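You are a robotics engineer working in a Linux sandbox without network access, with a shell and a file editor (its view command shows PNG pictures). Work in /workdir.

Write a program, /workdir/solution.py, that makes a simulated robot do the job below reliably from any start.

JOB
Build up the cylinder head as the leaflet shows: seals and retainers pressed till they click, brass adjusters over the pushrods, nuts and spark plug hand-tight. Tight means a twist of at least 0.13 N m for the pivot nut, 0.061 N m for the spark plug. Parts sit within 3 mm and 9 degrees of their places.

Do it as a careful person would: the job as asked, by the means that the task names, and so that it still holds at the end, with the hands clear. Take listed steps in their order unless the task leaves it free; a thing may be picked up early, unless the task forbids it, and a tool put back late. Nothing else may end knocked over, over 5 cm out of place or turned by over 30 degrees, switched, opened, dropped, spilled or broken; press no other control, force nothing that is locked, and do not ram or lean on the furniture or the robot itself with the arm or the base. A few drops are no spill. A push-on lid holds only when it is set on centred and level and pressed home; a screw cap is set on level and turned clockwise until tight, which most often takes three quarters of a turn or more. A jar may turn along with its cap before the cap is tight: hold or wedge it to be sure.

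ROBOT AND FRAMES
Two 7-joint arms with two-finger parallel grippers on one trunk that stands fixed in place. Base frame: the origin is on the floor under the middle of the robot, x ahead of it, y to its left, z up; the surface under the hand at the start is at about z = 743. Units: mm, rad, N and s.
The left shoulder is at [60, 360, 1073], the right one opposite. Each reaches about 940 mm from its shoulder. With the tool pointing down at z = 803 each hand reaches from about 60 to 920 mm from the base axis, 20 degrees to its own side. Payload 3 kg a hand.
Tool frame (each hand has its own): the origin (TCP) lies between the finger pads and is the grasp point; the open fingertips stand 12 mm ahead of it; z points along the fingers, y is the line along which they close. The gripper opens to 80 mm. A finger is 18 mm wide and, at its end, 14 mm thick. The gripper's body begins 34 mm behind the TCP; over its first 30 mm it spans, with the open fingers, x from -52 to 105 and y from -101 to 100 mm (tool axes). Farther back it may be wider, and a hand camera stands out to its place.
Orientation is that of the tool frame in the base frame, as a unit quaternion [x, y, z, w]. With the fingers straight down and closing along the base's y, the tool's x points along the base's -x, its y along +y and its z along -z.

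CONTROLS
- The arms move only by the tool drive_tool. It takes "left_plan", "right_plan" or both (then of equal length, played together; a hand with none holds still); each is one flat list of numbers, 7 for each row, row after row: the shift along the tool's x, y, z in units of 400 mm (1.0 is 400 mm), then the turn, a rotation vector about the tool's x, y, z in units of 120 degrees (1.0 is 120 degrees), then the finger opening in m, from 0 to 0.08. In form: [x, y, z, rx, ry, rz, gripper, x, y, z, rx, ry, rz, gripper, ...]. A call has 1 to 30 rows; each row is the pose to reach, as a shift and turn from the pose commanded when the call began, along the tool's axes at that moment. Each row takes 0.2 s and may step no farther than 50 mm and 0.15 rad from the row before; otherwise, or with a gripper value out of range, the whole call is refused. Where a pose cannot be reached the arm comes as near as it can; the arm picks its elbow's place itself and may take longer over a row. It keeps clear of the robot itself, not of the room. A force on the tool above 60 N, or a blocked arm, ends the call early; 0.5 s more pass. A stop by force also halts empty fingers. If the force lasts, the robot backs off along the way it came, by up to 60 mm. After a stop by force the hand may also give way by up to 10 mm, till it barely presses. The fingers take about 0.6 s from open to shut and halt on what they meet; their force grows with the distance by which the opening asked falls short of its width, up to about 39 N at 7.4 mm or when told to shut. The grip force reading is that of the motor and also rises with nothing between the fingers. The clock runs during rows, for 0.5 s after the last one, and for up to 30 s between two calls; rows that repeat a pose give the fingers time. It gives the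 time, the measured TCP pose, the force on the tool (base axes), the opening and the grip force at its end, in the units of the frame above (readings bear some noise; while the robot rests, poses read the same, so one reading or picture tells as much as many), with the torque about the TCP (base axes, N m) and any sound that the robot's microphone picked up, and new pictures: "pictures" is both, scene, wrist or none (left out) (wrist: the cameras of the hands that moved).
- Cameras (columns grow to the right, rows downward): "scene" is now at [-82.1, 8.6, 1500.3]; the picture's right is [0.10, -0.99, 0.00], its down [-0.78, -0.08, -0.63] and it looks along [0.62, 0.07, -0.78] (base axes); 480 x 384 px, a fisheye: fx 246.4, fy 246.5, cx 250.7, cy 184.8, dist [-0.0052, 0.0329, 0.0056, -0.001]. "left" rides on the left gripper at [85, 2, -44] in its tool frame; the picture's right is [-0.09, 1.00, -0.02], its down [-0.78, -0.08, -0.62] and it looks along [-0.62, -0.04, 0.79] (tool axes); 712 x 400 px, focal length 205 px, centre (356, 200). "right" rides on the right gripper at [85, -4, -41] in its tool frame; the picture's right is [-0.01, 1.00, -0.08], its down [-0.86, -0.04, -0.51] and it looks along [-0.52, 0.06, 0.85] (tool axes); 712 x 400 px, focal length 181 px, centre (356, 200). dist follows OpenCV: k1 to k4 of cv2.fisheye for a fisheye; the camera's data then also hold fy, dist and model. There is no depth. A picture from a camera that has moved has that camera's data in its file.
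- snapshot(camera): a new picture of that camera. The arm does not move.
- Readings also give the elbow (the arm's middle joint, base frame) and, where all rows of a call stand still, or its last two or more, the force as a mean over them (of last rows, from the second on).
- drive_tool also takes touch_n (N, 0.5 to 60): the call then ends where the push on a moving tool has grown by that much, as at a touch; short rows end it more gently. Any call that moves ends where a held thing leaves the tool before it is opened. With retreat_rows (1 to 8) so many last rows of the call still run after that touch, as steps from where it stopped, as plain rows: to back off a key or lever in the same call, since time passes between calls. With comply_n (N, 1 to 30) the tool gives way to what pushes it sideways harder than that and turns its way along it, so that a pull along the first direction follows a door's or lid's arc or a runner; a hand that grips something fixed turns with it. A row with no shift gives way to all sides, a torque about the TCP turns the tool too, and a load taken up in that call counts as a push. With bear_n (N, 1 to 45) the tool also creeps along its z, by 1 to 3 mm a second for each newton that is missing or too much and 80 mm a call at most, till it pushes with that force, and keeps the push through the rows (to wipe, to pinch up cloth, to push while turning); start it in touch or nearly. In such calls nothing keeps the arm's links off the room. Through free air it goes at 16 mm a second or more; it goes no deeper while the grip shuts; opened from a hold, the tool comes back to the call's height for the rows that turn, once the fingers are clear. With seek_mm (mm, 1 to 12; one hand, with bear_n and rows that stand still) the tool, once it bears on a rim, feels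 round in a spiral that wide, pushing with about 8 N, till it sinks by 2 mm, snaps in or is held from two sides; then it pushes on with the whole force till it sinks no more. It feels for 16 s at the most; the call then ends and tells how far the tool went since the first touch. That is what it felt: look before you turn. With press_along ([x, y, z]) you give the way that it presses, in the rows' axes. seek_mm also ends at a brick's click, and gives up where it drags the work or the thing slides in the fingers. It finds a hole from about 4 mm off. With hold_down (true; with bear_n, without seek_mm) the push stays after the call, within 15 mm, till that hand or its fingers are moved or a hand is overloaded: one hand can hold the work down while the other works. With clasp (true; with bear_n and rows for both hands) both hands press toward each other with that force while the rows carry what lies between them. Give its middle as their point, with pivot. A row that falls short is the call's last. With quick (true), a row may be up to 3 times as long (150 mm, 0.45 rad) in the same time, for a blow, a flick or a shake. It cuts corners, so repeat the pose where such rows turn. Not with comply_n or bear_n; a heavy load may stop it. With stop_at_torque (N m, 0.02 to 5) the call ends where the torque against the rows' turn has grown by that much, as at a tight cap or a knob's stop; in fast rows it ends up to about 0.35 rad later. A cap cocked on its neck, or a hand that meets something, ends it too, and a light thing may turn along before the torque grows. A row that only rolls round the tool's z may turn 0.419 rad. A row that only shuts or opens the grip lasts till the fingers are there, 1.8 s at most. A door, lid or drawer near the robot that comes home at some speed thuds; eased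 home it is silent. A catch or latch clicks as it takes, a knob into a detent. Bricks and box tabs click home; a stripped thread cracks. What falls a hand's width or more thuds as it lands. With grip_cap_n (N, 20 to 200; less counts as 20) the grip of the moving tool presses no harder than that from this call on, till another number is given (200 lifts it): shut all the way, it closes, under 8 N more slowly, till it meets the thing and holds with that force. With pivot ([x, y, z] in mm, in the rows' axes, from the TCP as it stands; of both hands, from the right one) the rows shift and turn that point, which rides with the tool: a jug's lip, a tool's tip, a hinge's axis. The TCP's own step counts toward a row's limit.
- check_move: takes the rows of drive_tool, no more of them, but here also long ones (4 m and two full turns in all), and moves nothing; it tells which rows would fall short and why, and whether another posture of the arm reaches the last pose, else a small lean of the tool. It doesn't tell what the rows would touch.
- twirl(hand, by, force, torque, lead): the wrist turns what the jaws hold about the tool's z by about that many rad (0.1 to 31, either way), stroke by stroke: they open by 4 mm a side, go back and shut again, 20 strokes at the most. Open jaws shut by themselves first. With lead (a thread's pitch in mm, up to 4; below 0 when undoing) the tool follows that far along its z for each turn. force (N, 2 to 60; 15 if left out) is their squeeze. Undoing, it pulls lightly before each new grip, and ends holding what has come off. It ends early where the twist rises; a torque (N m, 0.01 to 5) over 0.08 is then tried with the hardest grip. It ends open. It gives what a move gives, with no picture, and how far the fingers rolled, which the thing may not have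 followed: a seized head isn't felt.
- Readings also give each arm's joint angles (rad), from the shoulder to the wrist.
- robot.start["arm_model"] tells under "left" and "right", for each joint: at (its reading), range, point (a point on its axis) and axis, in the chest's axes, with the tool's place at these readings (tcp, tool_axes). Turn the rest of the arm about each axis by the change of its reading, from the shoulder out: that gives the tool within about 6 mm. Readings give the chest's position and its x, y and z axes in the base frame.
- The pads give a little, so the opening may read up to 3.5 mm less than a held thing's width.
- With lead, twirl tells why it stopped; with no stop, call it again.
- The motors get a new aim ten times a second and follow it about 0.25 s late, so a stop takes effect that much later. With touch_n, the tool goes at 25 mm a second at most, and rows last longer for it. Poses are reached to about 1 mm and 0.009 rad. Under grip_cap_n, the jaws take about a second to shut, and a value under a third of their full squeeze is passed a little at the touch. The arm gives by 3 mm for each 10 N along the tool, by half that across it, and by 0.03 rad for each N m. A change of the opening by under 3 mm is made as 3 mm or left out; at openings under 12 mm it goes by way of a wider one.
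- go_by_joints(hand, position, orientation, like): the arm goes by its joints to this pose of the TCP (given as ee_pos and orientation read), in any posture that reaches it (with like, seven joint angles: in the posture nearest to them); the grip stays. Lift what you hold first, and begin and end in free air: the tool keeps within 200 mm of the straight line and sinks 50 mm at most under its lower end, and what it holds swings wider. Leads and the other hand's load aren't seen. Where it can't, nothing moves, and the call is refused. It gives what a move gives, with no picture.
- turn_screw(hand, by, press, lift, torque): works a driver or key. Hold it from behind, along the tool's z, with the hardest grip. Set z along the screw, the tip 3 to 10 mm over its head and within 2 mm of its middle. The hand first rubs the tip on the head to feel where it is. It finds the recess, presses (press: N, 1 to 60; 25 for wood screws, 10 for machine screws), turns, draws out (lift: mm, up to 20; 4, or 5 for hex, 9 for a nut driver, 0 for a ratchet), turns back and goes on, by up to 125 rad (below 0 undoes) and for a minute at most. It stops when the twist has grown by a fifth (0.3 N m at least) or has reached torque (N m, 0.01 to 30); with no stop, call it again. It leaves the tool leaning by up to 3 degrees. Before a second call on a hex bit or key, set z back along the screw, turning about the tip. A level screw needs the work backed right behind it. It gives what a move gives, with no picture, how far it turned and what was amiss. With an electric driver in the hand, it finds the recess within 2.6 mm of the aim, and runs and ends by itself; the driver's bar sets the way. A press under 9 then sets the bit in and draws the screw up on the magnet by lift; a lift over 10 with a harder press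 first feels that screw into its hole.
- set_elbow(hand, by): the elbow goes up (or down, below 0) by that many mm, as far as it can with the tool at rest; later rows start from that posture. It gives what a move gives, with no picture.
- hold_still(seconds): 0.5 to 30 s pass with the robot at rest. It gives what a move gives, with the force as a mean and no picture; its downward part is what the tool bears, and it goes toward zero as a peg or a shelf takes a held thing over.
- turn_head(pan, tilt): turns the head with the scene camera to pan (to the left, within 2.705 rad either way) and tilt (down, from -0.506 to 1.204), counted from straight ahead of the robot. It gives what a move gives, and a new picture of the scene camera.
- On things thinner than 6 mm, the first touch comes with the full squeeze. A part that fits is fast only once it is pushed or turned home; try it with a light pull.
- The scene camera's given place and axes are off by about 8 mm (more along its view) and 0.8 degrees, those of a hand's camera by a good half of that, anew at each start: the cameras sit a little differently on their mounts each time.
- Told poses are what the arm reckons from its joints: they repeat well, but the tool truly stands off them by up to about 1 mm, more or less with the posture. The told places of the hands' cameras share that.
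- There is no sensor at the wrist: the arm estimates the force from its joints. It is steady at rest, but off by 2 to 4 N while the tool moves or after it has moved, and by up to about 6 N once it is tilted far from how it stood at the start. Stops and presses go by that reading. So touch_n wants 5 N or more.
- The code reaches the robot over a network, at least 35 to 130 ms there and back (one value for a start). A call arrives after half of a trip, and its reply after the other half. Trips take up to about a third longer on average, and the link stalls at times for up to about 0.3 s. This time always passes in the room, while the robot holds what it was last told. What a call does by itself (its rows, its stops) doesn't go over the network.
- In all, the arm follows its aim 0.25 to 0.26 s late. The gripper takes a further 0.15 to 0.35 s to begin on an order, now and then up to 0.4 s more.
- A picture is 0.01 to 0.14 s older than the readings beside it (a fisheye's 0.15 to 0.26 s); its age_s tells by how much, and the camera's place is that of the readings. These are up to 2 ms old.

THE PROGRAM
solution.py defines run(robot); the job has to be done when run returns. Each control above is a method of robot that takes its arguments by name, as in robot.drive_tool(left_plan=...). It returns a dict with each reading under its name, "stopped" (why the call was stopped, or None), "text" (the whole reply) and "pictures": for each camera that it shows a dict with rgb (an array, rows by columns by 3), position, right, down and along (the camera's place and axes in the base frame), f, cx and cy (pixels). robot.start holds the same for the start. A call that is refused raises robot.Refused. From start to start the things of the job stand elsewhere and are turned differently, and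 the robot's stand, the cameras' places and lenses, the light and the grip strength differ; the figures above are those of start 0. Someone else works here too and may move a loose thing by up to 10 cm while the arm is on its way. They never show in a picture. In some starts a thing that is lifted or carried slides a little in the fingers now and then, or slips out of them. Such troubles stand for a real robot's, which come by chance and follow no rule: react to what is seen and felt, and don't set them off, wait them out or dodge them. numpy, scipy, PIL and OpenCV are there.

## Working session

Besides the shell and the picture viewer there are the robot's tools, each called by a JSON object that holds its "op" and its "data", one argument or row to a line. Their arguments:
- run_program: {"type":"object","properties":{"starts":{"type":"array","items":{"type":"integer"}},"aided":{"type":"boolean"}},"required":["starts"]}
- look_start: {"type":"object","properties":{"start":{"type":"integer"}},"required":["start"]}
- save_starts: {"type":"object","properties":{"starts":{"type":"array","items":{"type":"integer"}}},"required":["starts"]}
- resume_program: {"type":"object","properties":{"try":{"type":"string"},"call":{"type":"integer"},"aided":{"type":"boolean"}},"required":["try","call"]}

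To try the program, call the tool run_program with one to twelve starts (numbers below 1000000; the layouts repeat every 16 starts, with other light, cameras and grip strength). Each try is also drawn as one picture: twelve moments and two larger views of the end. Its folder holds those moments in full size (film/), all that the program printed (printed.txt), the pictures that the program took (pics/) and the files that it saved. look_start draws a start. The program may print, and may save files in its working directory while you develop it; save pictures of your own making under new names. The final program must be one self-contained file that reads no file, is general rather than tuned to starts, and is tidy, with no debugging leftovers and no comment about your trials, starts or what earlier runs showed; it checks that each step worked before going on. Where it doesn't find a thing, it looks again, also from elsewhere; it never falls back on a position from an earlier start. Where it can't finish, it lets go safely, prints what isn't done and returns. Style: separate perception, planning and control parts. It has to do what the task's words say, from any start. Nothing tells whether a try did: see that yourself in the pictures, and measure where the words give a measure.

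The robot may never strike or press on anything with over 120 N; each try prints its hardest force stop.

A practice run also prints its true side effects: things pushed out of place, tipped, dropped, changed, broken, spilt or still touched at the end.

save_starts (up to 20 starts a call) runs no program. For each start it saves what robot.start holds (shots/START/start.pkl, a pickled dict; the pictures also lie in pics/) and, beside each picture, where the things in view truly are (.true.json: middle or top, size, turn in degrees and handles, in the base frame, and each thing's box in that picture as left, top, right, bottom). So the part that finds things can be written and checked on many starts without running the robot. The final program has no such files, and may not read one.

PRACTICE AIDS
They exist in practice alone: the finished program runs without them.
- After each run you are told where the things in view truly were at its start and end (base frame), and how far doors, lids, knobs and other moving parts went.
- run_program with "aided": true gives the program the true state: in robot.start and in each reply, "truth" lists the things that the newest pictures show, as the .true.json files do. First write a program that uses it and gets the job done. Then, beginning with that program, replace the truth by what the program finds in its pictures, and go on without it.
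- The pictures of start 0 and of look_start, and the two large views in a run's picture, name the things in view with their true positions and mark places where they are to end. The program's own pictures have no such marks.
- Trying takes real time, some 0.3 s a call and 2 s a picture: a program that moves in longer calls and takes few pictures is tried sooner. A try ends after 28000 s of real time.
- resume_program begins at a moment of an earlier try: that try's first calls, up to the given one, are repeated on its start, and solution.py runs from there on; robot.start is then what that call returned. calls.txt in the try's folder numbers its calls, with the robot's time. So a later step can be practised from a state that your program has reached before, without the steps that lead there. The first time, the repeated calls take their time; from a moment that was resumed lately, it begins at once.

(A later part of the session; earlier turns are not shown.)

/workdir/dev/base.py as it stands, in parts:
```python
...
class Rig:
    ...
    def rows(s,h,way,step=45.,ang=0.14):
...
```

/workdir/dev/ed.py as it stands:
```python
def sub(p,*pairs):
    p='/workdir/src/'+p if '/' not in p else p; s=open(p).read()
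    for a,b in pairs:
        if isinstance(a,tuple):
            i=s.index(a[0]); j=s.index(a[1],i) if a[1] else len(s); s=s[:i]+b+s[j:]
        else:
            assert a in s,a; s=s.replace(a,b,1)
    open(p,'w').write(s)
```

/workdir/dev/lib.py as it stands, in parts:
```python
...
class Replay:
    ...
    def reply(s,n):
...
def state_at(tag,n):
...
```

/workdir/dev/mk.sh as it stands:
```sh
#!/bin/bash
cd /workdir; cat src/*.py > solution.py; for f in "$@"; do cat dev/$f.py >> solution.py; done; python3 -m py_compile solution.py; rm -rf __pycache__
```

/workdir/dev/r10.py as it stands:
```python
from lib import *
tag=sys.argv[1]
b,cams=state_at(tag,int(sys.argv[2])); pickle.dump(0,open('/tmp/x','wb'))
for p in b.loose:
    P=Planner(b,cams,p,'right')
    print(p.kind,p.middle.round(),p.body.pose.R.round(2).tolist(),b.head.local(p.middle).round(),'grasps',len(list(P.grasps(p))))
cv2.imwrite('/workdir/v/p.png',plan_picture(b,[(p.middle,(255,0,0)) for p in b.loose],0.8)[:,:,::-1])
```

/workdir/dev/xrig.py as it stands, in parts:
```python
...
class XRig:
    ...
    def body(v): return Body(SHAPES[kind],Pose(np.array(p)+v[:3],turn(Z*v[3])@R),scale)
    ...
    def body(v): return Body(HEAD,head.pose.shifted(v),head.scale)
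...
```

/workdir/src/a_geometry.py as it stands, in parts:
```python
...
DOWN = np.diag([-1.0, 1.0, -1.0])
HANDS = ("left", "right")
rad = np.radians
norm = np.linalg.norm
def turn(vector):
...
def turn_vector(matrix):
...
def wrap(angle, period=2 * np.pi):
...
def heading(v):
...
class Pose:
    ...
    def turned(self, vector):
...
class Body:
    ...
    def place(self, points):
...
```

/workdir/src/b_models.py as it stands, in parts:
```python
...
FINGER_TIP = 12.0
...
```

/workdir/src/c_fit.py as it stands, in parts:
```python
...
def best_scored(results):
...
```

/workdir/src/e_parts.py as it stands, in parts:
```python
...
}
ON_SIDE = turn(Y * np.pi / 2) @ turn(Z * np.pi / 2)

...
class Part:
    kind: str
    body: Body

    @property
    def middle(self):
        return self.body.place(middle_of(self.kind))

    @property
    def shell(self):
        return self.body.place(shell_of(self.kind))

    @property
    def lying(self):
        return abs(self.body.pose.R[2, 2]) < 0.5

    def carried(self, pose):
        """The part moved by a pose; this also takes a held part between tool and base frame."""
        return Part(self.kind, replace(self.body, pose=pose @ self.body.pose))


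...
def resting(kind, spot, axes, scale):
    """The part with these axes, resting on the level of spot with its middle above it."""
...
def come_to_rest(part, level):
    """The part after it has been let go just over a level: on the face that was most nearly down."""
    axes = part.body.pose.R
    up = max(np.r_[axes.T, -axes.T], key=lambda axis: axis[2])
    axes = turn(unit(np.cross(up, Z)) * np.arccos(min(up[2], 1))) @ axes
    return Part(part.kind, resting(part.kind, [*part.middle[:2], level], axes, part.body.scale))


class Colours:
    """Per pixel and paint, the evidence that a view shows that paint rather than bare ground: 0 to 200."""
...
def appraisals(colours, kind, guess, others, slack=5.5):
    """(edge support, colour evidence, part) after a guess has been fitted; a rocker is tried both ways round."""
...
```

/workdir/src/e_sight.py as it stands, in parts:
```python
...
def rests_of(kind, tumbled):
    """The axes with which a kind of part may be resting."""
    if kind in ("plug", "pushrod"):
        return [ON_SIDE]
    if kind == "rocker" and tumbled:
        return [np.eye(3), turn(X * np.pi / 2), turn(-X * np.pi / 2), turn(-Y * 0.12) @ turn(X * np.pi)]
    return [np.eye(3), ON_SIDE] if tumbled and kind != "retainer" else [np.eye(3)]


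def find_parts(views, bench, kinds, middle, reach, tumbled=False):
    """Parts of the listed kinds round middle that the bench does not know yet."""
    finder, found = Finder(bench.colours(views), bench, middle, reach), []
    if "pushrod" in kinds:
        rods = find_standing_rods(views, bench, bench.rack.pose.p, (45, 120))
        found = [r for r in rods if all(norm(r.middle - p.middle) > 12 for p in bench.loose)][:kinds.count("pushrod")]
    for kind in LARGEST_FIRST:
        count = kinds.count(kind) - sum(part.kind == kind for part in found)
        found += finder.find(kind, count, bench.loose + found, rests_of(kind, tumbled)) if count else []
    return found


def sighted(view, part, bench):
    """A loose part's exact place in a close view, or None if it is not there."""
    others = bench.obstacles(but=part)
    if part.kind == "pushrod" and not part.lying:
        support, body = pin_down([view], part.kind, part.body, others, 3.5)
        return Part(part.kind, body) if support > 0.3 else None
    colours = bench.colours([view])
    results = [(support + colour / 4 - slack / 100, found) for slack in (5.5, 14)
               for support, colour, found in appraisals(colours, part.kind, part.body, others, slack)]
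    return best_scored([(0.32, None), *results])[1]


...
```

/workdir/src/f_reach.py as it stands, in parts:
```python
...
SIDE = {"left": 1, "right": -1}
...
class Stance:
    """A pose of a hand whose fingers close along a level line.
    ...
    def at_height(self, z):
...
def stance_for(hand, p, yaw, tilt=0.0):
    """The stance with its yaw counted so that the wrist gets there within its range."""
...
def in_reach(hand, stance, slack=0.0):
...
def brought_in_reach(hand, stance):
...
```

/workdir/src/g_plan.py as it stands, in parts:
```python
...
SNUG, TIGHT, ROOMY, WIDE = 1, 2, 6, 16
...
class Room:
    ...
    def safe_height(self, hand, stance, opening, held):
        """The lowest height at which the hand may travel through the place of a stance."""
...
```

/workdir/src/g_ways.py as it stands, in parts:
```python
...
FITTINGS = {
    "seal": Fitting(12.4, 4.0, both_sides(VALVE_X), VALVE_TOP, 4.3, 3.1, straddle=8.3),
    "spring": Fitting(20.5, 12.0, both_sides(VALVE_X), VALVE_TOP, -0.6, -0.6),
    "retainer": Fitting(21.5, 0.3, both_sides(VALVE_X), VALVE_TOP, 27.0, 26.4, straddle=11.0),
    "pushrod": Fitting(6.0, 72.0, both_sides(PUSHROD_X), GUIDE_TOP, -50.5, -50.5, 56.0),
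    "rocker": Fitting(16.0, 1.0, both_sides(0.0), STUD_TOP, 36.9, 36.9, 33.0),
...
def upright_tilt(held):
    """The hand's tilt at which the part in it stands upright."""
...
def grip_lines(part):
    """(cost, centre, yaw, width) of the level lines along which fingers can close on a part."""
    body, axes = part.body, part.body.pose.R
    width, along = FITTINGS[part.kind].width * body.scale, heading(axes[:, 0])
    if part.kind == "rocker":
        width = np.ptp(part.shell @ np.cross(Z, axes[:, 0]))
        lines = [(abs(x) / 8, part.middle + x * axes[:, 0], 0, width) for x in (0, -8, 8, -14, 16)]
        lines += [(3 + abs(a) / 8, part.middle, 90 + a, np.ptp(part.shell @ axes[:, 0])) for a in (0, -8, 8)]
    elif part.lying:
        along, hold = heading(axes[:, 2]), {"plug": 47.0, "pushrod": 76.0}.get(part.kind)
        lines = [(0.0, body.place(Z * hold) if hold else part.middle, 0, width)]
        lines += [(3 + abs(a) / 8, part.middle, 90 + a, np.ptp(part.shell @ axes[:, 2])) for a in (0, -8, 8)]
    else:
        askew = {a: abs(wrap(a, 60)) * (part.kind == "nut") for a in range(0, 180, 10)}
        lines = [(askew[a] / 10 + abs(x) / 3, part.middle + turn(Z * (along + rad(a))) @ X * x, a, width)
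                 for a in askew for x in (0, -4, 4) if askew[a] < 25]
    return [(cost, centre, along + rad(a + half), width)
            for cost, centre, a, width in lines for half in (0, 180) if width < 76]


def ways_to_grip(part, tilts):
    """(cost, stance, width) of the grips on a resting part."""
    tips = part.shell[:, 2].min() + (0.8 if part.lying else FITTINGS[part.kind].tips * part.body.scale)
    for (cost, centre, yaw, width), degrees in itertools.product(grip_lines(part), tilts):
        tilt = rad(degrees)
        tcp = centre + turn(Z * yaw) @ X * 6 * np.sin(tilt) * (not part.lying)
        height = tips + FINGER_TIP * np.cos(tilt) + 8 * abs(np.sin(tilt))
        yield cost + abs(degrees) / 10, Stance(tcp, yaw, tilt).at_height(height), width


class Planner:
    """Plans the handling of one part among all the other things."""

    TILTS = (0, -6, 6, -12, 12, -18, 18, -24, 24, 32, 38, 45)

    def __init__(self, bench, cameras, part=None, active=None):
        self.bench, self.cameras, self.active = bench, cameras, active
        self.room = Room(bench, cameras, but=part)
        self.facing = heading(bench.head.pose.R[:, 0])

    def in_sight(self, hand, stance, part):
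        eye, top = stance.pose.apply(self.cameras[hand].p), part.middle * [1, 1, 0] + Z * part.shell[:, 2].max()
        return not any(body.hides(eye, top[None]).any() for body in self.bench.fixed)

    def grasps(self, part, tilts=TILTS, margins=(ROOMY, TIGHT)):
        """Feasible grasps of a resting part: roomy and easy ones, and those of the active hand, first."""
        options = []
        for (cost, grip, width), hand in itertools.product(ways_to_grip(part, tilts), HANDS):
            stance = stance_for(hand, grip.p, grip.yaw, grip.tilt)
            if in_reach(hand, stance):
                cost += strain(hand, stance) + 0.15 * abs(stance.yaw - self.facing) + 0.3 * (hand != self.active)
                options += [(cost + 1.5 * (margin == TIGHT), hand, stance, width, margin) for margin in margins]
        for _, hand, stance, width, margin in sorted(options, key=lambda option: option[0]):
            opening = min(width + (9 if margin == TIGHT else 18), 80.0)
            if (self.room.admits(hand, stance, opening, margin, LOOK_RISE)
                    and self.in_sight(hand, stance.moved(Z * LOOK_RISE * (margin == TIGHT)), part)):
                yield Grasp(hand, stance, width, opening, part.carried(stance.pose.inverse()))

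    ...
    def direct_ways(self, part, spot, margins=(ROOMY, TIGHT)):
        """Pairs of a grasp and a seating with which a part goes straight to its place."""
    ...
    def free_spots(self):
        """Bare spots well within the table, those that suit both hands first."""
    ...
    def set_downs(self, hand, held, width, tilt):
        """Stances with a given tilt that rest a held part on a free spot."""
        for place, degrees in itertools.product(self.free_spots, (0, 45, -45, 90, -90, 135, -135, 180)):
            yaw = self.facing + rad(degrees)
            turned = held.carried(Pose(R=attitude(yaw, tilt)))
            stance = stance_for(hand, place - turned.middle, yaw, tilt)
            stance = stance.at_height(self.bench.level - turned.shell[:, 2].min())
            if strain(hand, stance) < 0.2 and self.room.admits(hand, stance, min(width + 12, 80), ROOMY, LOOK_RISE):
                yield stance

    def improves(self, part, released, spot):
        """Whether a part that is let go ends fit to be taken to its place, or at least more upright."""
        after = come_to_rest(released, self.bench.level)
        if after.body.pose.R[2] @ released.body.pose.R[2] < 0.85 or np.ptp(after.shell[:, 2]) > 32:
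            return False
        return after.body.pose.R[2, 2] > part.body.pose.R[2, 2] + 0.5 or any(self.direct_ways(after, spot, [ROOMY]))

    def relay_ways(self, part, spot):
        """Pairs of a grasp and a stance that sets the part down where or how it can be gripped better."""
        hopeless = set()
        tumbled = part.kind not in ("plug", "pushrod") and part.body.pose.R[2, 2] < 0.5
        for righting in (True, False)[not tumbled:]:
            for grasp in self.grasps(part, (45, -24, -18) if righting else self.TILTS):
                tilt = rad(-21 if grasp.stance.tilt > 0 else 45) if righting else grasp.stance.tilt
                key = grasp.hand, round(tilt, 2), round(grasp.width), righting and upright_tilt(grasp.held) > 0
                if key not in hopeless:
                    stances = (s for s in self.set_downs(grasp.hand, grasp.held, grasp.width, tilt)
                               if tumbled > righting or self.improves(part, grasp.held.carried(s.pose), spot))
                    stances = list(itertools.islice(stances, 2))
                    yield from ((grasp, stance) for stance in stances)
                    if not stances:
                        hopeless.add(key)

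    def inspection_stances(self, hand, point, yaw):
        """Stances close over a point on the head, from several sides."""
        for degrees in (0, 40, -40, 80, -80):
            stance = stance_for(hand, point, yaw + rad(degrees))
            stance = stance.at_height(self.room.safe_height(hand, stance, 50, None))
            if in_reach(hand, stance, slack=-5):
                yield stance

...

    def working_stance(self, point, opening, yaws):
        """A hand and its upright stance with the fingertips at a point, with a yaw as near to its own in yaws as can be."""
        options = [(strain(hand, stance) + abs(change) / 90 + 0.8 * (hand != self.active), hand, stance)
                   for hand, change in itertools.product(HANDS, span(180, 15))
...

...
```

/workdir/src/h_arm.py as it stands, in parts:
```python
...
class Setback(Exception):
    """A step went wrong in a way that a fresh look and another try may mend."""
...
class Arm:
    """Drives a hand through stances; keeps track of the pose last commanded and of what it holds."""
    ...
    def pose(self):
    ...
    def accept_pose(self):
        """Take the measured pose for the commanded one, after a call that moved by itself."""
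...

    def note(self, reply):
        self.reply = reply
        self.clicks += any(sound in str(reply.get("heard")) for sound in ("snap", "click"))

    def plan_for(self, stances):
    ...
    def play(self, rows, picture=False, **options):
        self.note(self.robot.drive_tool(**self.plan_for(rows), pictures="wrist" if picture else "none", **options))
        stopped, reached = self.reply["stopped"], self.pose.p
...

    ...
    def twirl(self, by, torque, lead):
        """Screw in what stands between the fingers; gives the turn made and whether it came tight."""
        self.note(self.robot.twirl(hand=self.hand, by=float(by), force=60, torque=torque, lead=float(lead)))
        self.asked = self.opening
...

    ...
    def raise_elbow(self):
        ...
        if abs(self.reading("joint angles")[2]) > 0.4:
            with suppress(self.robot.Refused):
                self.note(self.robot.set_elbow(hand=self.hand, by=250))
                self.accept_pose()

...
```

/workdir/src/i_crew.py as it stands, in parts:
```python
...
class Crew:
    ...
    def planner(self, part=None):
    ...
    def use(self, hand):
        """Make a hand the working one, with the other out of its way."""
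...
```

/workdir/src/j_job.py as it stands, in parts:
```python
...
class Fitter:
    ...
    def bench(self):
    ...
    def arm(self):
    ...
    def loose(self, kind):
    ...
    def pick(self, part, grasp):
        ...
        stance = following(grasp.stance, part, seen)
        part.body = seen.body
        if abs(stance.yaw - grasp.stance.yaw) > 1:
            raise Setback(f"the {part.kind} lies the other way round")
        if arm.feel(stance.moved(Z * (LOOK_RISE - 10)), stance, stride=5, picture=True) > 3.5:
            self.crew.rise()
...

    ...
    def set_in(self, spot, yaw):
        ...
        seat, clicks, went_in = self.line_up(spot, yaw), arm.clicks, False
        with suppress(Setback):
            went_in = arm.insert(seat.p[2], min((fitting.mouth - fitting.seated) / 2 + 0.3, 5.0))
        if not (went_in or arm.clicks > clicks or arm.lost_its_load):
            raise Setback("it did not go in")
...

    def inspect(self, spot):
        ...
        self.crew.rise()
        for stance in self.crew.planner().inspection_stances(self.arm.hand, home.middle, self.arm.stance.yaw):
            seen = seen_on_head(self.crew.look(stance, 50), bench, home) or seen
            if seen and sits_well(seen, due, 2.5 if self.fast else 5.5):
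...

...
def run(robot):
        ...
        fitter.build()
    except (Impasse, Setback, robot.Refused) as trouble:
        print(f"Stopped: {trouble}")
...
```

```bash
cd /workdir/dev && cat > x.py <<'EOF'
from ed import sub
sub('g_ways.py',
(("    elif part.lying:\n        along, hold","    return [(cost, centre, along"),
'''    elif part.kind in ("plug", "pushrod") and part.lying:
        along = heading(axes[:, 2])
        lines = [(0.0, body.place(Z * (FITTINGS[part.kind].tips + 3)), 0, width)]
        lines += [(3 + abs(a) / 8, part.middle, 90 + a, np.ptp(part.shell @ axes[:, 2])) for a in (0, -8, 8)]
        lines += [(3.0, part.middle, 0, width)] * (part.kind == "pushrod")
    else:
        along, period = (heading(axes[:, 2]), 90) if part.lying else (along, 60 if part.kind == "nut" else 10)
        lines = [(abs(wrap(a, period)) / 10 + abs(x) / 3 + 3 * endwise, part.middle + turn(Z * (along + rad(a))) @ X * x,
                  a, np.ptp(part.shell @ axes[:, 2]) if endwise else width)
                 for a, x in itertools.product(range(0, 180, 10), (0, -4, 4, -7, 7)[:5 if part.disturbed else 3])
                 for endwise in [part.lying and 45 < a < 135] if abs(wrap(a, period)) < 25 + 10 * part.lying]
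'''),
('''            opening = min(width + (9 if margin == TIGHT else 18), 80.0)
''','''            skewed = np.ptp(part.body.hull @ stance.pose.R[:, 1]) - 3 if part.lying and part.kind in SQUAT else 0
            opening = min(max(width, skewed) + (9 if margin == TIGHT else 18), 80.0)
'''),
('''            stance = stance.at_height(self.bench.level - turned.shell[:, 2].min())
''','''            stance = stance.at_height(self.bench.level + max(-turned.shell[:, 2].min(), tip_depth(tilt)))
'''),
('''        height = tips + FINGER_TIP * np.cos(tilt) + 8 * abs(np.sin(tilt))
        yield cost + abs(degrees) / 10, Stance(tcp, yaw, tilt).at_height(height), width
''','''        yield cost + abs(degrees) / 10, Stance(tcp, yaw, tilt).at_height(tips + tip_depth(tilt)), width
'''),
('''def ways_to_grip(''','''def tip_depth(tilt):
    """How far the lowest corner of the fingertips lies under the TCP."""
    return FINGER_TIP * np.cos(tilt) + 8 * abs(np.sin(tilt))


def ways_to_grip('''),
('''        tumbled = part.kind not in''','''        tumbled = part.kind not in'''),
(("    def inspection_stances","    def working_stance"),
'''    def vantages(self, hand, stances, opening):
        """The stances, each moved as far as it takes to be in reach and clear of everything."""
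        for stance in stances:
            for _ in range(2):
                stance = brought_in_reach(hand, stance)
                stance = stance.at_height(max(stance.p[2], self.room.safe_height(hand, stance, opening, None)))
            if in_reach(hand, stance):
                yield stance

    def inspection_stances(self, point, yaw):
        """Hands and their stances close over a point on the head; the active hand's, from its yaw on, first."""
        for hand in sorted(HANDS, key=lambda h: h != self.active):
            yaws = (yaw if hand == self.active else self.facing) + rad([0, 40, -40])
            yield from ((hand, s) for s in self.vantages(hand, [stance_for(hand, point, y) for y in yaws], 50))

    def search_stances(self, hand, point):
        """Stances from which a hand sees the ground round a point from three sides."""
        yaws = self.facing + SIDE[hand] * rad([0, -80, 60])
        stances = [stance_for(hand, point - 30 * turn(Z * yaw) @ X, yaw) for yaw in yaws]
        return self.vantages(hand, [stance.at_height(self.bench.level + 170) for stance in stances], 80)

'''),
)
sub('e_parts.py',
('''    kind: str
    body: Body

''','''    kind: str
    body: Body
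    disturbed: bool = False  # it has fallen or been moved, and so may rest on any face

'''),
('''        return Part(self.kind, replace(self.body, pose=pose @ self.body.pose))''','''        return replace(self, body=replace(self.body, pose=pose @ self.body.pose))'''),
('''axes, part.body.scale))


class Colours''','''axes, part.body.scale), True)


class Colours'''),
('''ON_SIDE = ''','''SQUAT = ("seal", "spring", "nut")
ON_SIDE = '''))
sub('e_sight.py',
('''if tumbled and kind != "retainer" else''','''if tumbled and kind in SQUAT else'''),
('''if count else []
    return found
''','''if count else []
    return [replace(part, disturbed=tumbled) for part in found]


def other_rests(part):
    """The ways in which a disturbed part might rest at its place."""
    spot, yaw = [*part.middle[:2], part.shell[:, 2].min()], heading(part.body.pose.R[:, 0])
    for axes in rests_of(part.kind, True) if part.disturbed and part.kind in (*SQUAT, "rocker") else ():
        for degrees in range(0, 180, 18) if axes is ON_SIDE else (0,):
            yield resting(part.kind, spot, turn(Z * (yaw + rad(degrees))) @ axes, part.body.scale)
'''),
(('''    results = [(support + colour / 4''','''    return best_scored([(0.32'''),
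'''    guesses = [(part.body, 5.5), (part.body, 14)] + [(guess, 5.6) for guess in other_rests(part)]
    results = [(support + colour / 4 - slack / 100, found) for guess, slack in guesses
               for support, colour, found in appraisals(colours, part.kind, guess, others, slack)]
'''))
sub('j_job.py',
('''        for stance in self.crew.planner().inspection_stances(self.arm.hand, home.middle, self.arm.stance.yaw):
''','''        for hand, stance in self.crew.planner().inspection_stances(home.middle, self.arm.stance.yaw):
            self.crew.use(hand)
'''),
('''        part.body = seen.body
        if abs(stance.yaw - grasp.stance.yaw) > 1:
            raise Setback(f"the {part.kind} lies the other way round")
''','''        change, part.body = turn_vector(seen.body.pose.R @ part.body.pose.R.T), seen.body
        if norm(change) > (0.7 if part.disturbed else 1):
            raise Setback(f"the {part.kind} lies another way")
'''))
EOF
python3 x.py; cat > drop.py <<'EOF'

_play=Arm.play; _dropped=Counter(); _rng=np.random.default_rng()
_KINDS=('seal','spring','retainer','rocker','nut','plug')
def _dropping(self,rows,picture=False,**options):
    if self.held is not None and len(rows)>11 and not options and self.held.kind in _KINDS and not _dropped[self.held.kind] and self.held_width<30:
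        _dropped[self.held.kind]+=1; k=int(3+(abs(self.pose.p[0])*10)%7); plan=self.plan_for(rows[:k+3]+[rows[k+2]]*5); v=plan[f'{self.hand}_plan']
        for i in range(k,k+3): v[7*i+6]=(self.held_width+8)/1000
        self.note(self.robot.drive_tool(**plan,pictures='none')); self.accept_pose(); print('DROP',self.held.kind,k,self.reply['t'])
        return _play(self,[self.stance]*4)
    return _play(self,rows,picture,**options)
Arm.play=_dropping
EOF
./mk.sh drop rec; python3 t10.py; python3 r10.py 55 10000
```

```text
rocker [('left', 63, -18, 45, 1), 'direct'] 0.5
rocker [('left', 63, -18, 45, 1), 'direct'] 6.1
rocker [('left', 63, -18, 45, 0), ('left', 63, -18, 45, 1), 'direct'] 12.2
seal [('right', 12, -18, 45, 1), 'direct'] 115.8
spring [('left', 19, -18, 45, 1), 'direct'] 0.4
nut [('left', 13, -18, 45, 1), 'direct'] 0.3
pushrod [('left', 6, 0, 0, 0), 'direct'] 0.3
plug [ 586. -448.  749.] [[-0.93, -0.0, 0.38], [0.38, -0.0, 0.93], [-0.0, 1.0, 0.0]] [   2. -287.  -73.] grasps 4
nut [ 546. -290.  746.] [[-0.88, -0.0, 0.47], [0.47, -0.0, 0.88], [-0.0, 1.0, 0.0]] [ -60. -140.  -75.] grasps 12
```

```bash
cd /workdir/dev && cat > t11.py <<'EOF'
from lib import *
b,cams=state_at(63,20); rng=np.random.default_rng(1)
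spot=Planner(b,cams).free_spots[3]
kind='seal'
for yaw in (0,0.8,1.6,2.4):
    part=Part(kind,resting(kind,spot-Z,turn(Z*yaw)@ON_SIDE,b.head.scale),True); t=time.time()
    b.loose.append(part); P=Planner(b,cams,part,'left'); b.loose.pop(); sp=FITTINGS[kind].spots[0]
    n=[0,0]; old=P.improves
    def imp(*a):
        r=old(*a); n[0]+=1; return r
    P.improves=imp; o2=P.set_downs
    def sd(*a):
        n[1]+=1; return o2(*a)
    P.set_downs=sd
    print(any(P.direct_ways(part,sp)),time.time()-t)
    w=next(P.relay_ways(part,sp),None); print(yaw,n,time.time()-t,w and (w[0].stance,w[1]))
    part=come_to_rest(w[0].held.carried(w[1].pose),b.level); t=time.time()
    b.loose.append(part); P=Planner(b,cams,part,'left'); b.loose.pop()
    print(any(P.direct_ways(part,sp)),time.time()-t)
EOF
timeout 500 python3 t11.py
```

```text
False 0.07678437232971191
0 [50, 3] 111.02075028419495 (Stance(p=array([498.414, 203.624, 760.528]), yaw=np.float64(-3.141592653589793), tilt=np.float64(-0.3141592653589793)), Stance(p=array([443.58 ,   5.428, 759.985]), yaw=np.float64(-3.1767309013316405), tilt=np.float64(0.7853981633974483)))
True 0.22802996635437012
False 0.08163237571716309
0.8 [28, 2] 60.71756649017334 (Stance(p=array([498.414, 203.624, 760.528]), yaw=np.float64(-2.341592653589794), tilt=np.float64(-0.3141592653589793)), Stance(p=array([443.58 ,   5.428, 759.985]), yaw=np.float64(-3.1767309013316405), tilt=np.float64(0.7853981633974483)))
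True 0.23419809341430664
False 0.08068299293518066
1.6 [2, 1] 0.14606571197509766 (Stance(p=array([498.414, 203.624, 760.528]), yaw=np.float64(-1.5415926535897935), tilt=np.float64(-0.3141592653589793)), Stance(p=array([443.58 ,   5.428, 759.985]), yaw=np.float64(-3.1767309013316405), tilt=np.float64(0.7853981633974483)))
True 0.23807048797607422
False 0.08109831809997559
2.4 [2, 1] 0.14577317237854004 (Stance(p=array([498.414, 203.624, 760.528]), yaw=np.float64(-0.7415926535897928), tilt=np.float64(-0.3141592653589793)), Stance(p=array([443.58 ,   5.428, 759.985]), yaw=np.float64(-3.1767309013316405), tilt=np.float64(0.7853981633974483)))
True 0.2296442985534668
```

```bash
cd /workdir/dev && cat > x.py <<'EOF'
from ed import sub
sub('g_ways.py',
(("    def improves(","    def vantages"),
'''    def relays(self, part, tilts, wanted):
        """Pairs of a grasp and a set-down after which the part rests as wanted; tilts pairs their tilts."""
        def ends_well(released):
            after = come_to_rest(released, self.bench.level)
            steady = abs(after.body.pose.R[2] @ released.body.pose.R[2]) > 0.85 and np.ptp(after.shell[:, 2]) < 32
            return steady and wanted(after)

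        hopeless = set()
        for grasp in self.grasps(part, list(tilts)):
            tilt = tilts[round(np.degrees(grasp.stance.tilt))]
            key = grasp.hand, tilt, round(grasp.width), part.lying and upright_tilt(grasp.held) > 0
            if key not in hopeless:
                stances = itertools.islice(self.set_downs(grasp.hand, grasp.held, grasp.width, rad(tilt)), 24)
                stances = list(itertools.islice((s for s in stances if ends_well(grasp.held.carried(s.pose))), 2))
                yield from ((grasp, stance) for stance in stances)
                if not stances:
                    hopeless.add(key)

    def relay_ways(self, part, spot):
        """Ways to set a part down where it can be gripped better, or more nearly upright if it has tumbled."""
        level = {tilt: tilt for tilt in self.TILTS}
        if part.kind in ("plug", "pushrod") or part.uprightness > 0.5:
            yield from self.relays(part, level, lambda after: any(self.direct_ways(after, spot, [ROOMY])))
        else:
            yield from self.relays(part, self.RIGHTING, lambda after: after.uprightness > part.uprightness + 0.5)
            yield from self.relays(part, level, lambda after: True)

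'''),
('''32, 38, 45)
''','''32, 38, 45)
    RIGHTING = {45: -21, -24: 45, -18: 45}
'''))
sub('e_parts.py',
('''    @property
    def lying(self):
        return abs(self.body.pose.R[2, 2]) < 0.5
''','''    @property
    def uprightness(self):
        return self.body.pose.R[2, 2]

    @property
    def lying(self):
        return abs(self.uprightness) < 0.5
'''),
('''np.arccos(min(up[2], 1))) @ axes
''','''np.arccos(min(up[2], 1))) @ axes
    if part.kind in SQUAT and axes[2, 2] < -0.5:
        axes = axes @ DOWN  # both ends are alike
'''))
EOF
python3 x.py; ./mk.sh drop rec; python3 t10.py
```

```text
rocker [('left', 63, -18, 45, 1), 'direct'] 0.3
rocker [('left', 63, -18, 45, 1), 'direct'] 0.3
rocker [('left', 63, -18, 45, 0), ('left', 63, -18, 45, 1), 'direct'] 1.2
seal [('left', 12, -18, 45, 1), 'direct'] 0.4
spring [('left', 19, -18, 45, 1), 'direct'] 0.4
nut [('left', 13, -18, 45, 1), 'direct'] 0.3
pushrod [('left', 6, 0, 0, 0), 'direct'] 0.3
```

```bash
cd /workdir/dev && cat > x.py <<'EOF'
from ed import sub
sub('h_arm.py',
('''    def note(self, reply):
        self.reply = reply
        self.clicks += any(sound in str(reply.get("heard")) for sound in ("snap", "click"))
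''','''    def order(self, control, **arguments):
        try:
            self.reply = control(**arguments)
        except self.robot.Refused as refusal:
            raise Setback(f"the robot refused ({refusal})") from refusal
        self.clicks += any(sound in str(self.reply.get("heard")) for sound in ("snap", "click"))
'''),
('''self.note(self.robot.drive_tool(**self.plan_for(rows), pictures="wrist" if picture else "none", **options))''',
'''self.order(self.robot.drive_tool, **self.plan_for(rows), pictures="wrist" if picture else "none", **options)'''),
('''self.note(self.robot.twirl(hand=self.hand, by=float(by), force=60, torque=torque, lead=float(lead)))''',
'''self.order(self.robot.twirl, hand=self.hand, by=float(by), force=60, torque=torque, lead=float(lead))'''),
('''            with suppress(self.robot.Refused):
                self.note(self.robot.set_elbow(hand=self.hand, by=250))
''','''            with suppress(Setback):
                self.order(self.robot.set_elbow, hand=self.hand, by=250)
'''))
sub('j_job.py',('(Impasse, Setback, robot.Refused)','(Impasse, Setback)'))
sub('/workdir/dev/drop.py',("self.note(self.robot.drive_tool(**plan,pictures='none'))","self.order(self.robot.drive_tool,**plan,pictures='none')"),
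("self.held.kind in _KINDS","(self.held.kind in _KINDS or int(self.robot.start['pictures']['left']['f']*100)%2)"))
EOF
python3 x.py; ./mk.sh drop rec
```

```text
(no output)
```

{"op": "run_program", "data": {
  "starts": [77,78,79,80,82,84,86,90],
  "aided": true
}}

```text
start 77: the program ran to its end; ended at 1155 s after 501 calls; force stops 0; side effects: none; picture: runs/018_start77/film.png
truly, at the start (base frame, mm): valve spring middle [406.0, 20.0, 752.0], turned -131.0 degrees; pushrod middle [680.0, -87.0, 790.0], turned 104.0 degrees; rocker arm middle [684.0, 42.0, 766.0], turned 86.0 degrees; valve spring middle [418.0, 170.0, 752.0], turned 29.0 degrees; pushrod middle [692.0, -138.0, 790.0], turned 104.0 degrees; rocker arm middle [367.0, 249.0, 747.0], turned -18.0 degrees; spring retainer middle [475.0, 409.0, 742.0], turned -72.0 degrees; pivot nut middle [592.0, -130.0, 745.0], turned 79.0 degrees; stem seal middle [557.0, 421.0, 744.0], turned -20.0 degrees; spring retainer middle [377.0, 361.0, 742.0], turned -19.0 degrees; pivot nut middle [489.0, 41.0, 745.0], turned -116.0 degrees; spark plug middle [447.0, 327.0, 749.0], turned -107.0 degrees
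truly, at the end (base frame, mm): valve spring middle [568.0, 87.0, 839.0], turned -167.0 degrees; pushrod middle [680.0, -86.0, 790.0], turned 104.0 degrees; rocker arm middle [684.0, 42.0, 766.0], turned 86.0 degrees; valve spring middle [557.0, 132.0, 839.0], turned 29.0 degrees; pushrod middle [692.0, -138.0, 790.0], turned 104.0 degrees; rocker arm middle [367.0, 249.0, 747.0], turned -18.0 degrees; spring retainer middle [557.0, 132.0, 858.0], turned -72.0 degrees; pivot nut middle [592.0, -130.0, 745.0], turned 79.0 degrees; spring retainer middle [438.0, 293.0, 750.0], turned -7.0 degrees; pivot nut middle [489.0, 41.0, 745.0], turned -116.0 degrees; spark plug middle [449.0, 329.0, 749.0], turned -110.0 degrees
DROP seal 6 81.4
seal: the seal slipped out of the fingers; trying again
seal: the seal is not where it was; trying again
seal: the seal is not where it was; trying again
DROP spring 8 271.7
spring: the spring slipped out of the fingers; trying again
spring: the spring lies another way; trying again
DROP retainer 8 367.1
retainer: the retainer slipped out of the fingers; trying again
Stopped: the retainer could not be fitted
Not done: retainer, pushrod, pushrod, rocker, rocker, nut, nut, plug

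start 78: the program ran to its end; ended at 1016 s after 337 calls; force stops 0; side effects: none; picture: runs/018_start78/film.png
truly, at the start (base frame, mm): valve spring middle [389.0, -141.0, 761.0], turned 105.0 degrees; pushrod middle [592.0, -333.0, 799.0], turned 78.0 degrees; rocker arm middle [522.0, 241.0, 757.0], turned 119.0 degrees; valve spring middle [470.0, 96.0, 761.0], turned -150.0 degrees; pushrod middle [576.0, -411.0, 799.0], turned 80.0 degrees; rocker arm middle [417.0, -265.0, 757.0], turned -90.0 degrees; stem seal middle [666.0, -323.0, 753.0], turned -69.0 degrees; spring retainer middle [573.0, 17.0, 752.0], turned 104.0 degrees; pivot nut middle [450.0, -459.0, 754.0], turned -50.0 degrees; stem seal middle [434.0, -108.0, 753.0], turned -27.0 degrees; spring retainer middle [582.0, 94.0, 752.0], turned 24.0 degrees; pivot nut middle [459.0, 209.0, 754.0], turned -73.0 degrees; spark plug middle [645.0, -454.0, 758.0], turned -146.0 degrees
truly, at the end (base frame, mm): valve spring middle [553.0, -155.0, 848.0], turned 105.0 degrees; pushrod middle [607.0, -164.0, 829.0], turned 77.0 degrees; rocker arm middle [588.0, -114.0, 883.0], turned -100.0 degrees; valve spring middle [560.0, -109.0, 848.0], turned -150.0 degrees; pushrod middle [615.0, -118.0, 829.0], turned 80.0 degrees; rocker arm middle [579.0, -159.0, 883.0], turned -100.0 degrees; stem seal middle [560.0, -109.0, 844.0], turned -68.0 degrees; spring retainer middle [560.0, -109.0, 867.0], turned 154.0 degrees; pivot nut middle [579.0, -159.0, 892.0], turned 20.0 degrees; stem seal middle [552.0, -155.0, 844.0], turned -22.0 degrees; spring retainer middle [552.0, -155.0, 867.0], turned 24.0 degrees; pivot nut middle [587.0, -114.0, 892.0], turned -39.0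 degrees; spark plug middle [625.0, -414.0, 758.0], turned -147.0 degrees
DROP seal 3 73.0
seal: the seal slipped out of the fingers; trying again
DROP spring 4 182.2
spring: the spring slipped out of the fingers; trying again
DROP retainer 6 264.4
retainer: the retainer slipped out of the fingers; trying again
DROP rocker 3 413.9
rocker: the rocker slipped out of the fingers; trying again
DROP nut 4 503.1
nut: the nut slipped out of the fingers; trying again
DROP plug 4 998.8
plug: the plug slipped out of the fingers; trying again
Stopped: a plug lies where the hands cannot get at it
Not done: plug

start 79: the program ran to its end; ended at 663 s after 276 calls; force stops 0; side effects: none; picture: runs/018_start79/film.png
truly, at the start (base frame, mm): valve spring middle [449.0, -63.0, 757.0], turned -173.0 degrees; pushrod middle [641.0, -305.0, 791.0], turned 88.0 degrees; rocker arm middle [453.0, -138.0, 753.0], turned 79.0 degrees; valve spring middle [522.0, 91.0, 757.0], turned -81.0 degrees; pushrod middle [639.0, -352.0, 791.0], turned 88.0 degrees; rocker arm middle [668.0, 57.0, 753.0], turned -156.0 degrees; spring retainer middle [471.0, 291.0, 749.0], turned 172.0 degrees; pivot nut middle [395.0, 85.0, 751.0], turned 161.0 degrees; stem seal middle [496.0, -406.0, 750.0], turned 116.0 degrees; spring retainer middle [435.0, -189.0, 749.0], turned 86.0 degrees; pivot nut middle [556.0, 138.0, 751.0], turned -17.0 degrees; spark plug middle [449.0, -367.0, 754.0], turned -169.0 degrees; leaflet middle [808.0, -68.0, 875.0], turned -95.0 degrees
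truly, at the end (base frame, mm): valve spring middle [583.0, -100.0, 835.0], turned -125.0 degrees; pushrod middle [632.0, -103.0, 818.0], turned 86.0 degrees; rocker arm middle [442.0, 4.0, 752.0], turned -92.0 degrees; valve spring middle [585.0, -59.0, 835.0], turned -81.0 degrees; pushrod middle [633.0, -61.0, 818.0], turned 86.0 degrees; rocker arm middle [610.0, -59.0, 867.0], turned -92.0 degrees; stem seal middle [583.0, -101.0, 832.0], turned -39.0 degrees; spring retainer middle [584.0, -59.0, 852.0], turned 172.0 degrees; pivot nut middle [395.0, 85.0, 751.0], turned 161.0 degrees; spring retainer middle [583.0, -101.0, 852.0], turned -99.0 degrees; pivot nut middle [556.0, 138.0, 751.0], turned -17.0 degrees; spark plug middle [449.0, -367.0, 754.0], turned -169.0 degrees
DROP seal 6 76.5
seal: the seal slipped out of the fingers; trying again
DROP spring 3 198.7
spring: the spring slipped out of the fingers; trying again
DROP retainer 6 273.4
retainer: the retainer slipped out of the fingers; trying again
retainer: the retainer slipped out of the fingers; trying again
DROP rocker 9 438.5
rocker: the rocker slipped out of the fingers; trying again
rocker: the rocker lies another way; trying again
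rocker: the rocker lies another way; trying again
rocker: the rocker lies another way; trying again
rocker: the rocker lies another way; trying again
rocker: the rocker lies another way; trying again
rocker: the rocker lies another way; trying again
rocker: the rocker lies another way; trying again
rocker: the rocker lies another way; trying again
rocker: the rocker lies another way; trying again
rocker: the rocker lies another way; trying again
rocker: the rocker lies another way; trying again
rocker: the rocker lies another way; trying again
rocker: the rocker lies another way; trying again
rocker: the rocker lies another way; trying again
rocker: the rocker lies another way; trying again
Stopped: the rocker could not be fitted
Not done: rocker, nut, nut, plug

start 80: the program ran to its end; ended at 1464 s after 416 calls; force stops 0; side effects: none; picture: runs/018_start80/film.png
truly, at the start (base frame, mm): valve spring middle [592.0, 136.0, 757.0], turned -175.0 degrees; pushrod middle [610.0, -399.0, 792.0], turned 81.0 degrees; rocker arm middle [459.0, -197.0, 752.0], turned -168.0 degrees; valve spring middle [583.0, 79.0, 757.0], turned 162.0 degrees; pushrod middle [602.0, -448.0, 792.0], turned 81.0 degrees; rocker arm middle [489.0, -491.0, 752.0], turned 91.0 degrees; spring retainer middle [410.0, -453.0, 748.0], turned 67.0 degrees; pivot nut middle [487.0, -112.0, 750.0], turned -60.0 degrees; stem seal middle [438.0, -243.0, 749.0], turned 70.0 degrees; spring retainer middle [642.0, 17.0, 748.0], turned -92.0 degrees; pivot nut middle [684.0, -13.0, 750.0], turned -133.0 degrees; spark plug middle [393.0, -371.0, 754.0], turned 16.0 degrees
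truly, at the end (base frame, mm): valve spring middle [584.0, -148.0, 838.0], turned 155.0 degrees; pushrod middle [628.0, -199.0, 820.0], turned 82.0 degrees; rocker arm middle [609.0, -152.0, 871.0], turned -99.0 degrees; valve spring middle [578.0, -191.0, 838.0], turned -43.0 degrees; pushrod middle [636.0, -157.0, 820.0], turned 82.0 degrees; rocker arm middle [604.0, -195.0, 871.0], turned -99.0 degrees; spring retainer middle [578.0, -191.0, 856.0], turned 74.0 degrees; pivot nut middle [610.0, -152.0, 879.0], turned -110.0 degrees; spring retainer middle [585.0, -148.0, 856.0], turned -92.0 degrees; pivot nut middle [603.0, -195.0, 879.0], turned 176.0 degrees; spark plug middle [594.0, -248.0, 847.0], turned -22.0 degrees
DROP seal 9 74.2
seal: the seal slipped out of the fingers; trying again
DROP spring 4 190.5
spring: the spring slipped out of the fingers; trying again
spring: the spring lies another way; trying again
DROP retainer 7 293.2
retainer: the retainer slipped out of the fingers; trying again
DROP rocker 8 456.8
rocker: the rocker slipped out of the fingers; trying again
DROP nut 5 578.2
nut: the nut slipped out of the fingers; trying again
nut: the nut is not where it was; trying again
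nut: the nut lies another way; trying again
DROP plug 8 1186.0
plug: the plug slipped out of the fingers; trying again
The cylinder head is built up.

start 82: the program ran to its end; ended at 165 s after 51 calls; force stops 0; side effects: vg seal1 was dropped, not set down; picture: runs/018_start82/film.png
truly, at the start (base frame, mm): valve spring middle [459.0, -18.0, 758.0], turned -85.0 degrees; pushrod middle [681.0, -164.0, 794.0], turned 105.0 degrees; rocker arm middle [463.0, 328.0, 753.0], turned -36.0 degrees; pushrod middle [694.0, -213.0, 794.0], turned 105.0 degrees; rocker arm middle [493.0, 194.0, 753.0], turned -157.0 degrees; stem seal middle [578.0, -111.0, 750.0], turned 156.0 degrees; spring retainer middle [535.0, 142.0, 748.0], turned 42.0 degrees; pivot nut middle [417.0, 125.0, 751.0], turned 31.0 degrees; stem seal middle [578.0, 161.0, 750.0], turned -121.0 degrees; spring retainer middle [589.0, 276.0, 748.0], turned 35.0 degrees; pivot nut middle [497.0, -76.0, 751.0], turned -15.0 degrees; spark plug middle [771.0, -237.0, 755.0], turned -95.0 degrees; leaflet middle [775.0, 93.0, 869.0], turned -75.0 degrees
truly, at the end (base frame, mm): valve spring middle [459.0, -18.0, 758.0], turned -85.0 degrees; pushrod middle [681.0, -164.0, 794.0], turned 105.0 degrees; rocker arm middle [463.0, 328.0, 753.0], turned -36.0 degrees; valve spring middle [355.0, 71.0, 758.0], turned 63.0 degrees; pushrod middle [694.0, -213.0, 794.0], turned 105.0 degrees; rocker arm middle [493.0, 194.0, 753.0], turned -157.0 degrees; stem seal middle [554.0, 53.0, 837.0], turned 66.0 degrees; spring retainer middle [535.0, 142.0, 748.0], turned 42.0 degrees; pivot nut middle [417.0, 125.0, 751.0], turned 31.0 degrees; stem seal middle [570.0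, 150.0, 751.0], turned -165.0 degrees; spring retainer middle [589.0, 276.0, 748.0], turned 35.0 degrees; pivot nut middle [497.0, -76.0, 751.0], turned -15.0 degrees; spark plug middle [771.0, -237.0, 755.0], turned -95.0 degrees
DROP seal 8 79.1
seal: the seal slipped out of the fingers; trying again
Stopped: a seal lies where the hands cannot get at it
Not done: seal, spring, spring, retainer, retainer, pushrod, pushrod, rocker, rocker, nut, nut, plug

start 84: the program ran to its end; ended at 1378 s after 357 calls; force stops 0; side effects: none; picture: runs/018_start84/film.png
truly, at the start (base frame, mm): valve spring middle [726.0, -303.0, 754.0], turned 171.0 degrees; pushrod middle [709.0, -360.0, 788.0], turned 96.0 degrees; rocker arm middle [493.0, -186.0, 750.0], turned -139.0 degrees; valve spring middle [507.0, -106.0, 754.0], turned 97.0 degrees; pushrod middle [698.0, -429.0, 788.0], turned 83.0 degrees; rocker arm middle [500.0, -459.0, 750.0], turned -145.0 degrees; spring retainer middle [623.0, 58.0, 745.0], turned -110.0 degrees; pivot nut middle [552.0, -84.0, 748.0], turned 31.0 degrees; stem seal middle [459.0, -345.0, 747.0], turned -128.0 degrees; spring retainer middle [593.0, -564.0, 745.0], turned -14.0 degrees; pivot nut middle [558.0, 10.0, 748.0], turned -115.0 degrees; spark plug middle [470.0, -270.0, 751.0], turned -9.0 degrees
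truly, at the end (base frame, mm): valve spring middle [665.0, -174.0, 831.0], turned -151.0 degrees; pushrod middle [713.0, -180.0, 814.0], turned -67.0 degrees; rocker arm middle [689.0, -176.0, 862.0], turned -97.0 degrees; valve spring middle [670.0, -132.0, 831.0], turned 97.0 degrees; pushrod middle [718.0, -138.0, 814.0], turned 86.0 degrees; rocker arm middle [693.0, -135.0, 862.0], turned -97.0 degrees; stem seal middle [670.0, -133.0, 828.0], turned 81.0 degrees; spring retainer middle [664.0, -174.0, 848.0], turned -111.0 degrees; pivot nut middle [694.0, -136.0, 870.0], turned 31.0 degrees; spring retainer middle [670.0, -133.0, 848.0], turned -15.0 degrees; pivot nut middle [689.0, -177.0, 870.0], turned -86.0 degrees; spark plug middle [682.0, -227.0, 840.0], turned 152.0 degrees
DROP seal 5 72.5
seal: the seal slipped out of the fingers; trying again
DROP spring 8 196.3
spring: the spring slipped out of the fingers; trying again
spring: the spring lies another way; trying again
spring: the spring lies another way; trying again
spring: the spring lies another way; trying again
DROP retainer 5 340.1
retainer: the retainer slipped out of the fingers; trying again
pushrod: the pushrod is not where it was; trying again
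DROP rocker 4 540.5
rocker: the rocker slipped out of the fingers; trying again
DROP nut 7 619.6
nut: the nut slipped out of the fingers; trying again
DROP plug 4 1134.9
plug: the plug slipped out of the fingers; trying again
The cylinder head is built up.

start 86: the program ran to its end; ended at 951 s after 434 calls; force stops 0; side effects: vg keeper1 was dropped, not set down; picture: runs/018_start86/film.png
truly, at the start (base frame, mm): valve spring middle [645.0, 47.0, 751.0], turned -74.0 degrees; pushrod middle [527.0, -540.0, 784.0], turned 56.0 degrees; rocker arm middle [642.0, -176.0, 747.0], turned 61.0 degrees; valve spring middle [806.0, -229.0, 751.0], turned -122.0 degrees; pushrod middle [501.0, -579.0, 784.0], turned 56.0 degrees; rocker arm middle [726.0, -248.0, 747.0], turned 63.0 degrees; spring retainer middle [707.0, -32.0, 742.0], turned -122.0 degrees; pivot nut middle [763.0, -184.0, 744.0], turned 152.0 degrees; stem seal middle [516.0, -272.0, 743.0], turned 20.0 degrees; spring retainer middle [527.0, -218.0, 742.0], turned -142.0 degrees; pivot nut middle [330.0, -583.0, 744.0], turned 62.0 degrees; spark plug middle [339.0, -526.0, 748.0], turned -108.0 degrees; leaflet middle [805.0, -498.0, 867.0], turned -122.0 degrees
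truly, at the end (base frame, mm): valve spring middle [588.0, -336.0, 827.0], turned -3.0 degrees; pushrod middle [527.0, -540.0, 784.0], turned 56.0 degrees; rocker arm middle [642.0, -176.0, 747.0], turned 61.0 degrees; valve spring middle [611.0, -303.0, 827.0], turned -121.0 degrees; pushrod middle [501.0, -579.0, 784.0], turned 56.0 degrees; rocker arm middle [726.0, -248.0, 747.0], turned 63.0 degrees; spring retainer middle [611.0, -302.0, 844.0], turned -122.0 degrees; pivot nut middle [763.0, -184.0, 744.0], turned 152.0 degrees; spring retainer middle [555.0, -263.0, 748.0], turned 145.0 degrees; pivot nut middle [330.0, -583.0, 744.0], turned 62.0 degrees; spark plug middle [339.0, -526.0, 748.0], turned -108.0 degrees
DROP seal 4 72.5
seal: the seal slipped out of the fingers; trying again
DROP spring 9 195.0
spring: the spring slipped out of the fingers; trying again
DROP retainer 9 294.7
retainer: the retainer slipped out of the fingers; trying again
retainer: the grip missed; trying again
retainer: the retainer is not where it was; trying again
retainer: the retainer is not where it was; trying again
retainer: the retainer is not where it was; trying again
retainer: the retainer is not where it was; trying again
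Stopped: the retainer could not be fitted
Not done: retainer, pushrod, pushrod, rocker, rocker, nut, nut, plug

start 90: the program ran to its end; ended at 1286 s after 358 calls; force stops 0; side effects: none; picture: runs/018_start90/film.png
truly, at the start (base frame, mm): pushrod middle [598.0, -303.0, 789.0], turned 88.0 degrees; rocker arm middle [459.0, -263.0, 749.0], turned -141.0 degrees; valve spring middle [615.0, 33.0, 753.0], turned 166.0 degrees; pushrod middle [598.0, -378.0, 789.0], turned 86.0 degrees; rocker arm middle [360.0, -318.0, 749.0], turned 5.0 degrees; stem seal middle [457.0, 106.0, 745.0], turned 79.0 degrees; spring retainer middle [537.0, 129.0, 744.0], turned -72.0 degrees; pivot nut middle [556.0, -483.0, 746.0], turned 42.0 degrees; stem seal middle [459.0, 39.0, 745.0], turned -96.0 degrees; spring retainer middle [469.0, -481.0, 744.0], turned 131.0 degrees; pivot nut middle [520.0, 256.0, 746.0], turned 7.0 degrees; spark plug middle [651.0, -459.0, 750.0], turned -36.0 degrees; leaflet middle [797.0, -134.0, 872.0], turned -91.0 degrees
truly, at the end (base frame, mm): valve spring middle [550.0, -124.0, 835.0], turned 101.0 degrees; pushrod middle [602.0, -128.0, 817.0], turned 83.0 degrees; rocker arm middle [576.0, -127.0, 868.0], turned -94.0 degrees; valve spring middle [553.0, -80.0, 835.0], turned -154.0 degrees; pushrod middle [605.0, -84.0, 817.0], turned 81.0 degrees; rocker arm middle [579.0, -83.0, 868.0], turned -94.0 degrees; spring retainer middle [550.0, -125.0, 853.0], turned -79.0 degrees; pivot nut middle [580.0, -83.0, 877.0], turned 176.0 degrees; spring retainer middle [554.0, -81.0, 853.0], turned 131.0 degrees; pivot nut middle [576.0, -127.0, 877.0], turned 179.0 degrees; spark plug middle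 [572.0, -180.0, 844.0], turned -21.0 degrees
DROP seal 3 71.9
seal: the seal slipped out of the fingers; trying again
DROP spring 3 178.8
spring: the spring slipped out of the fingers; trying again
spring: the spring is not where it was; trying again
DROP retainer 6 265.9
retainer: the retainer slipped out of the fingers; trying again
DROP rocker 8 420.8
rocker: the rocker slipped out of the fingers; trying again
rocker: a move fell short (None); trying again
DROP nut 8 561.8
nut: the nut slipped out of the fingers; trying again
DROP plug 7 997.3
plug: the plug slipped out of the fingers; trying again
The cylinder head is built up.
```

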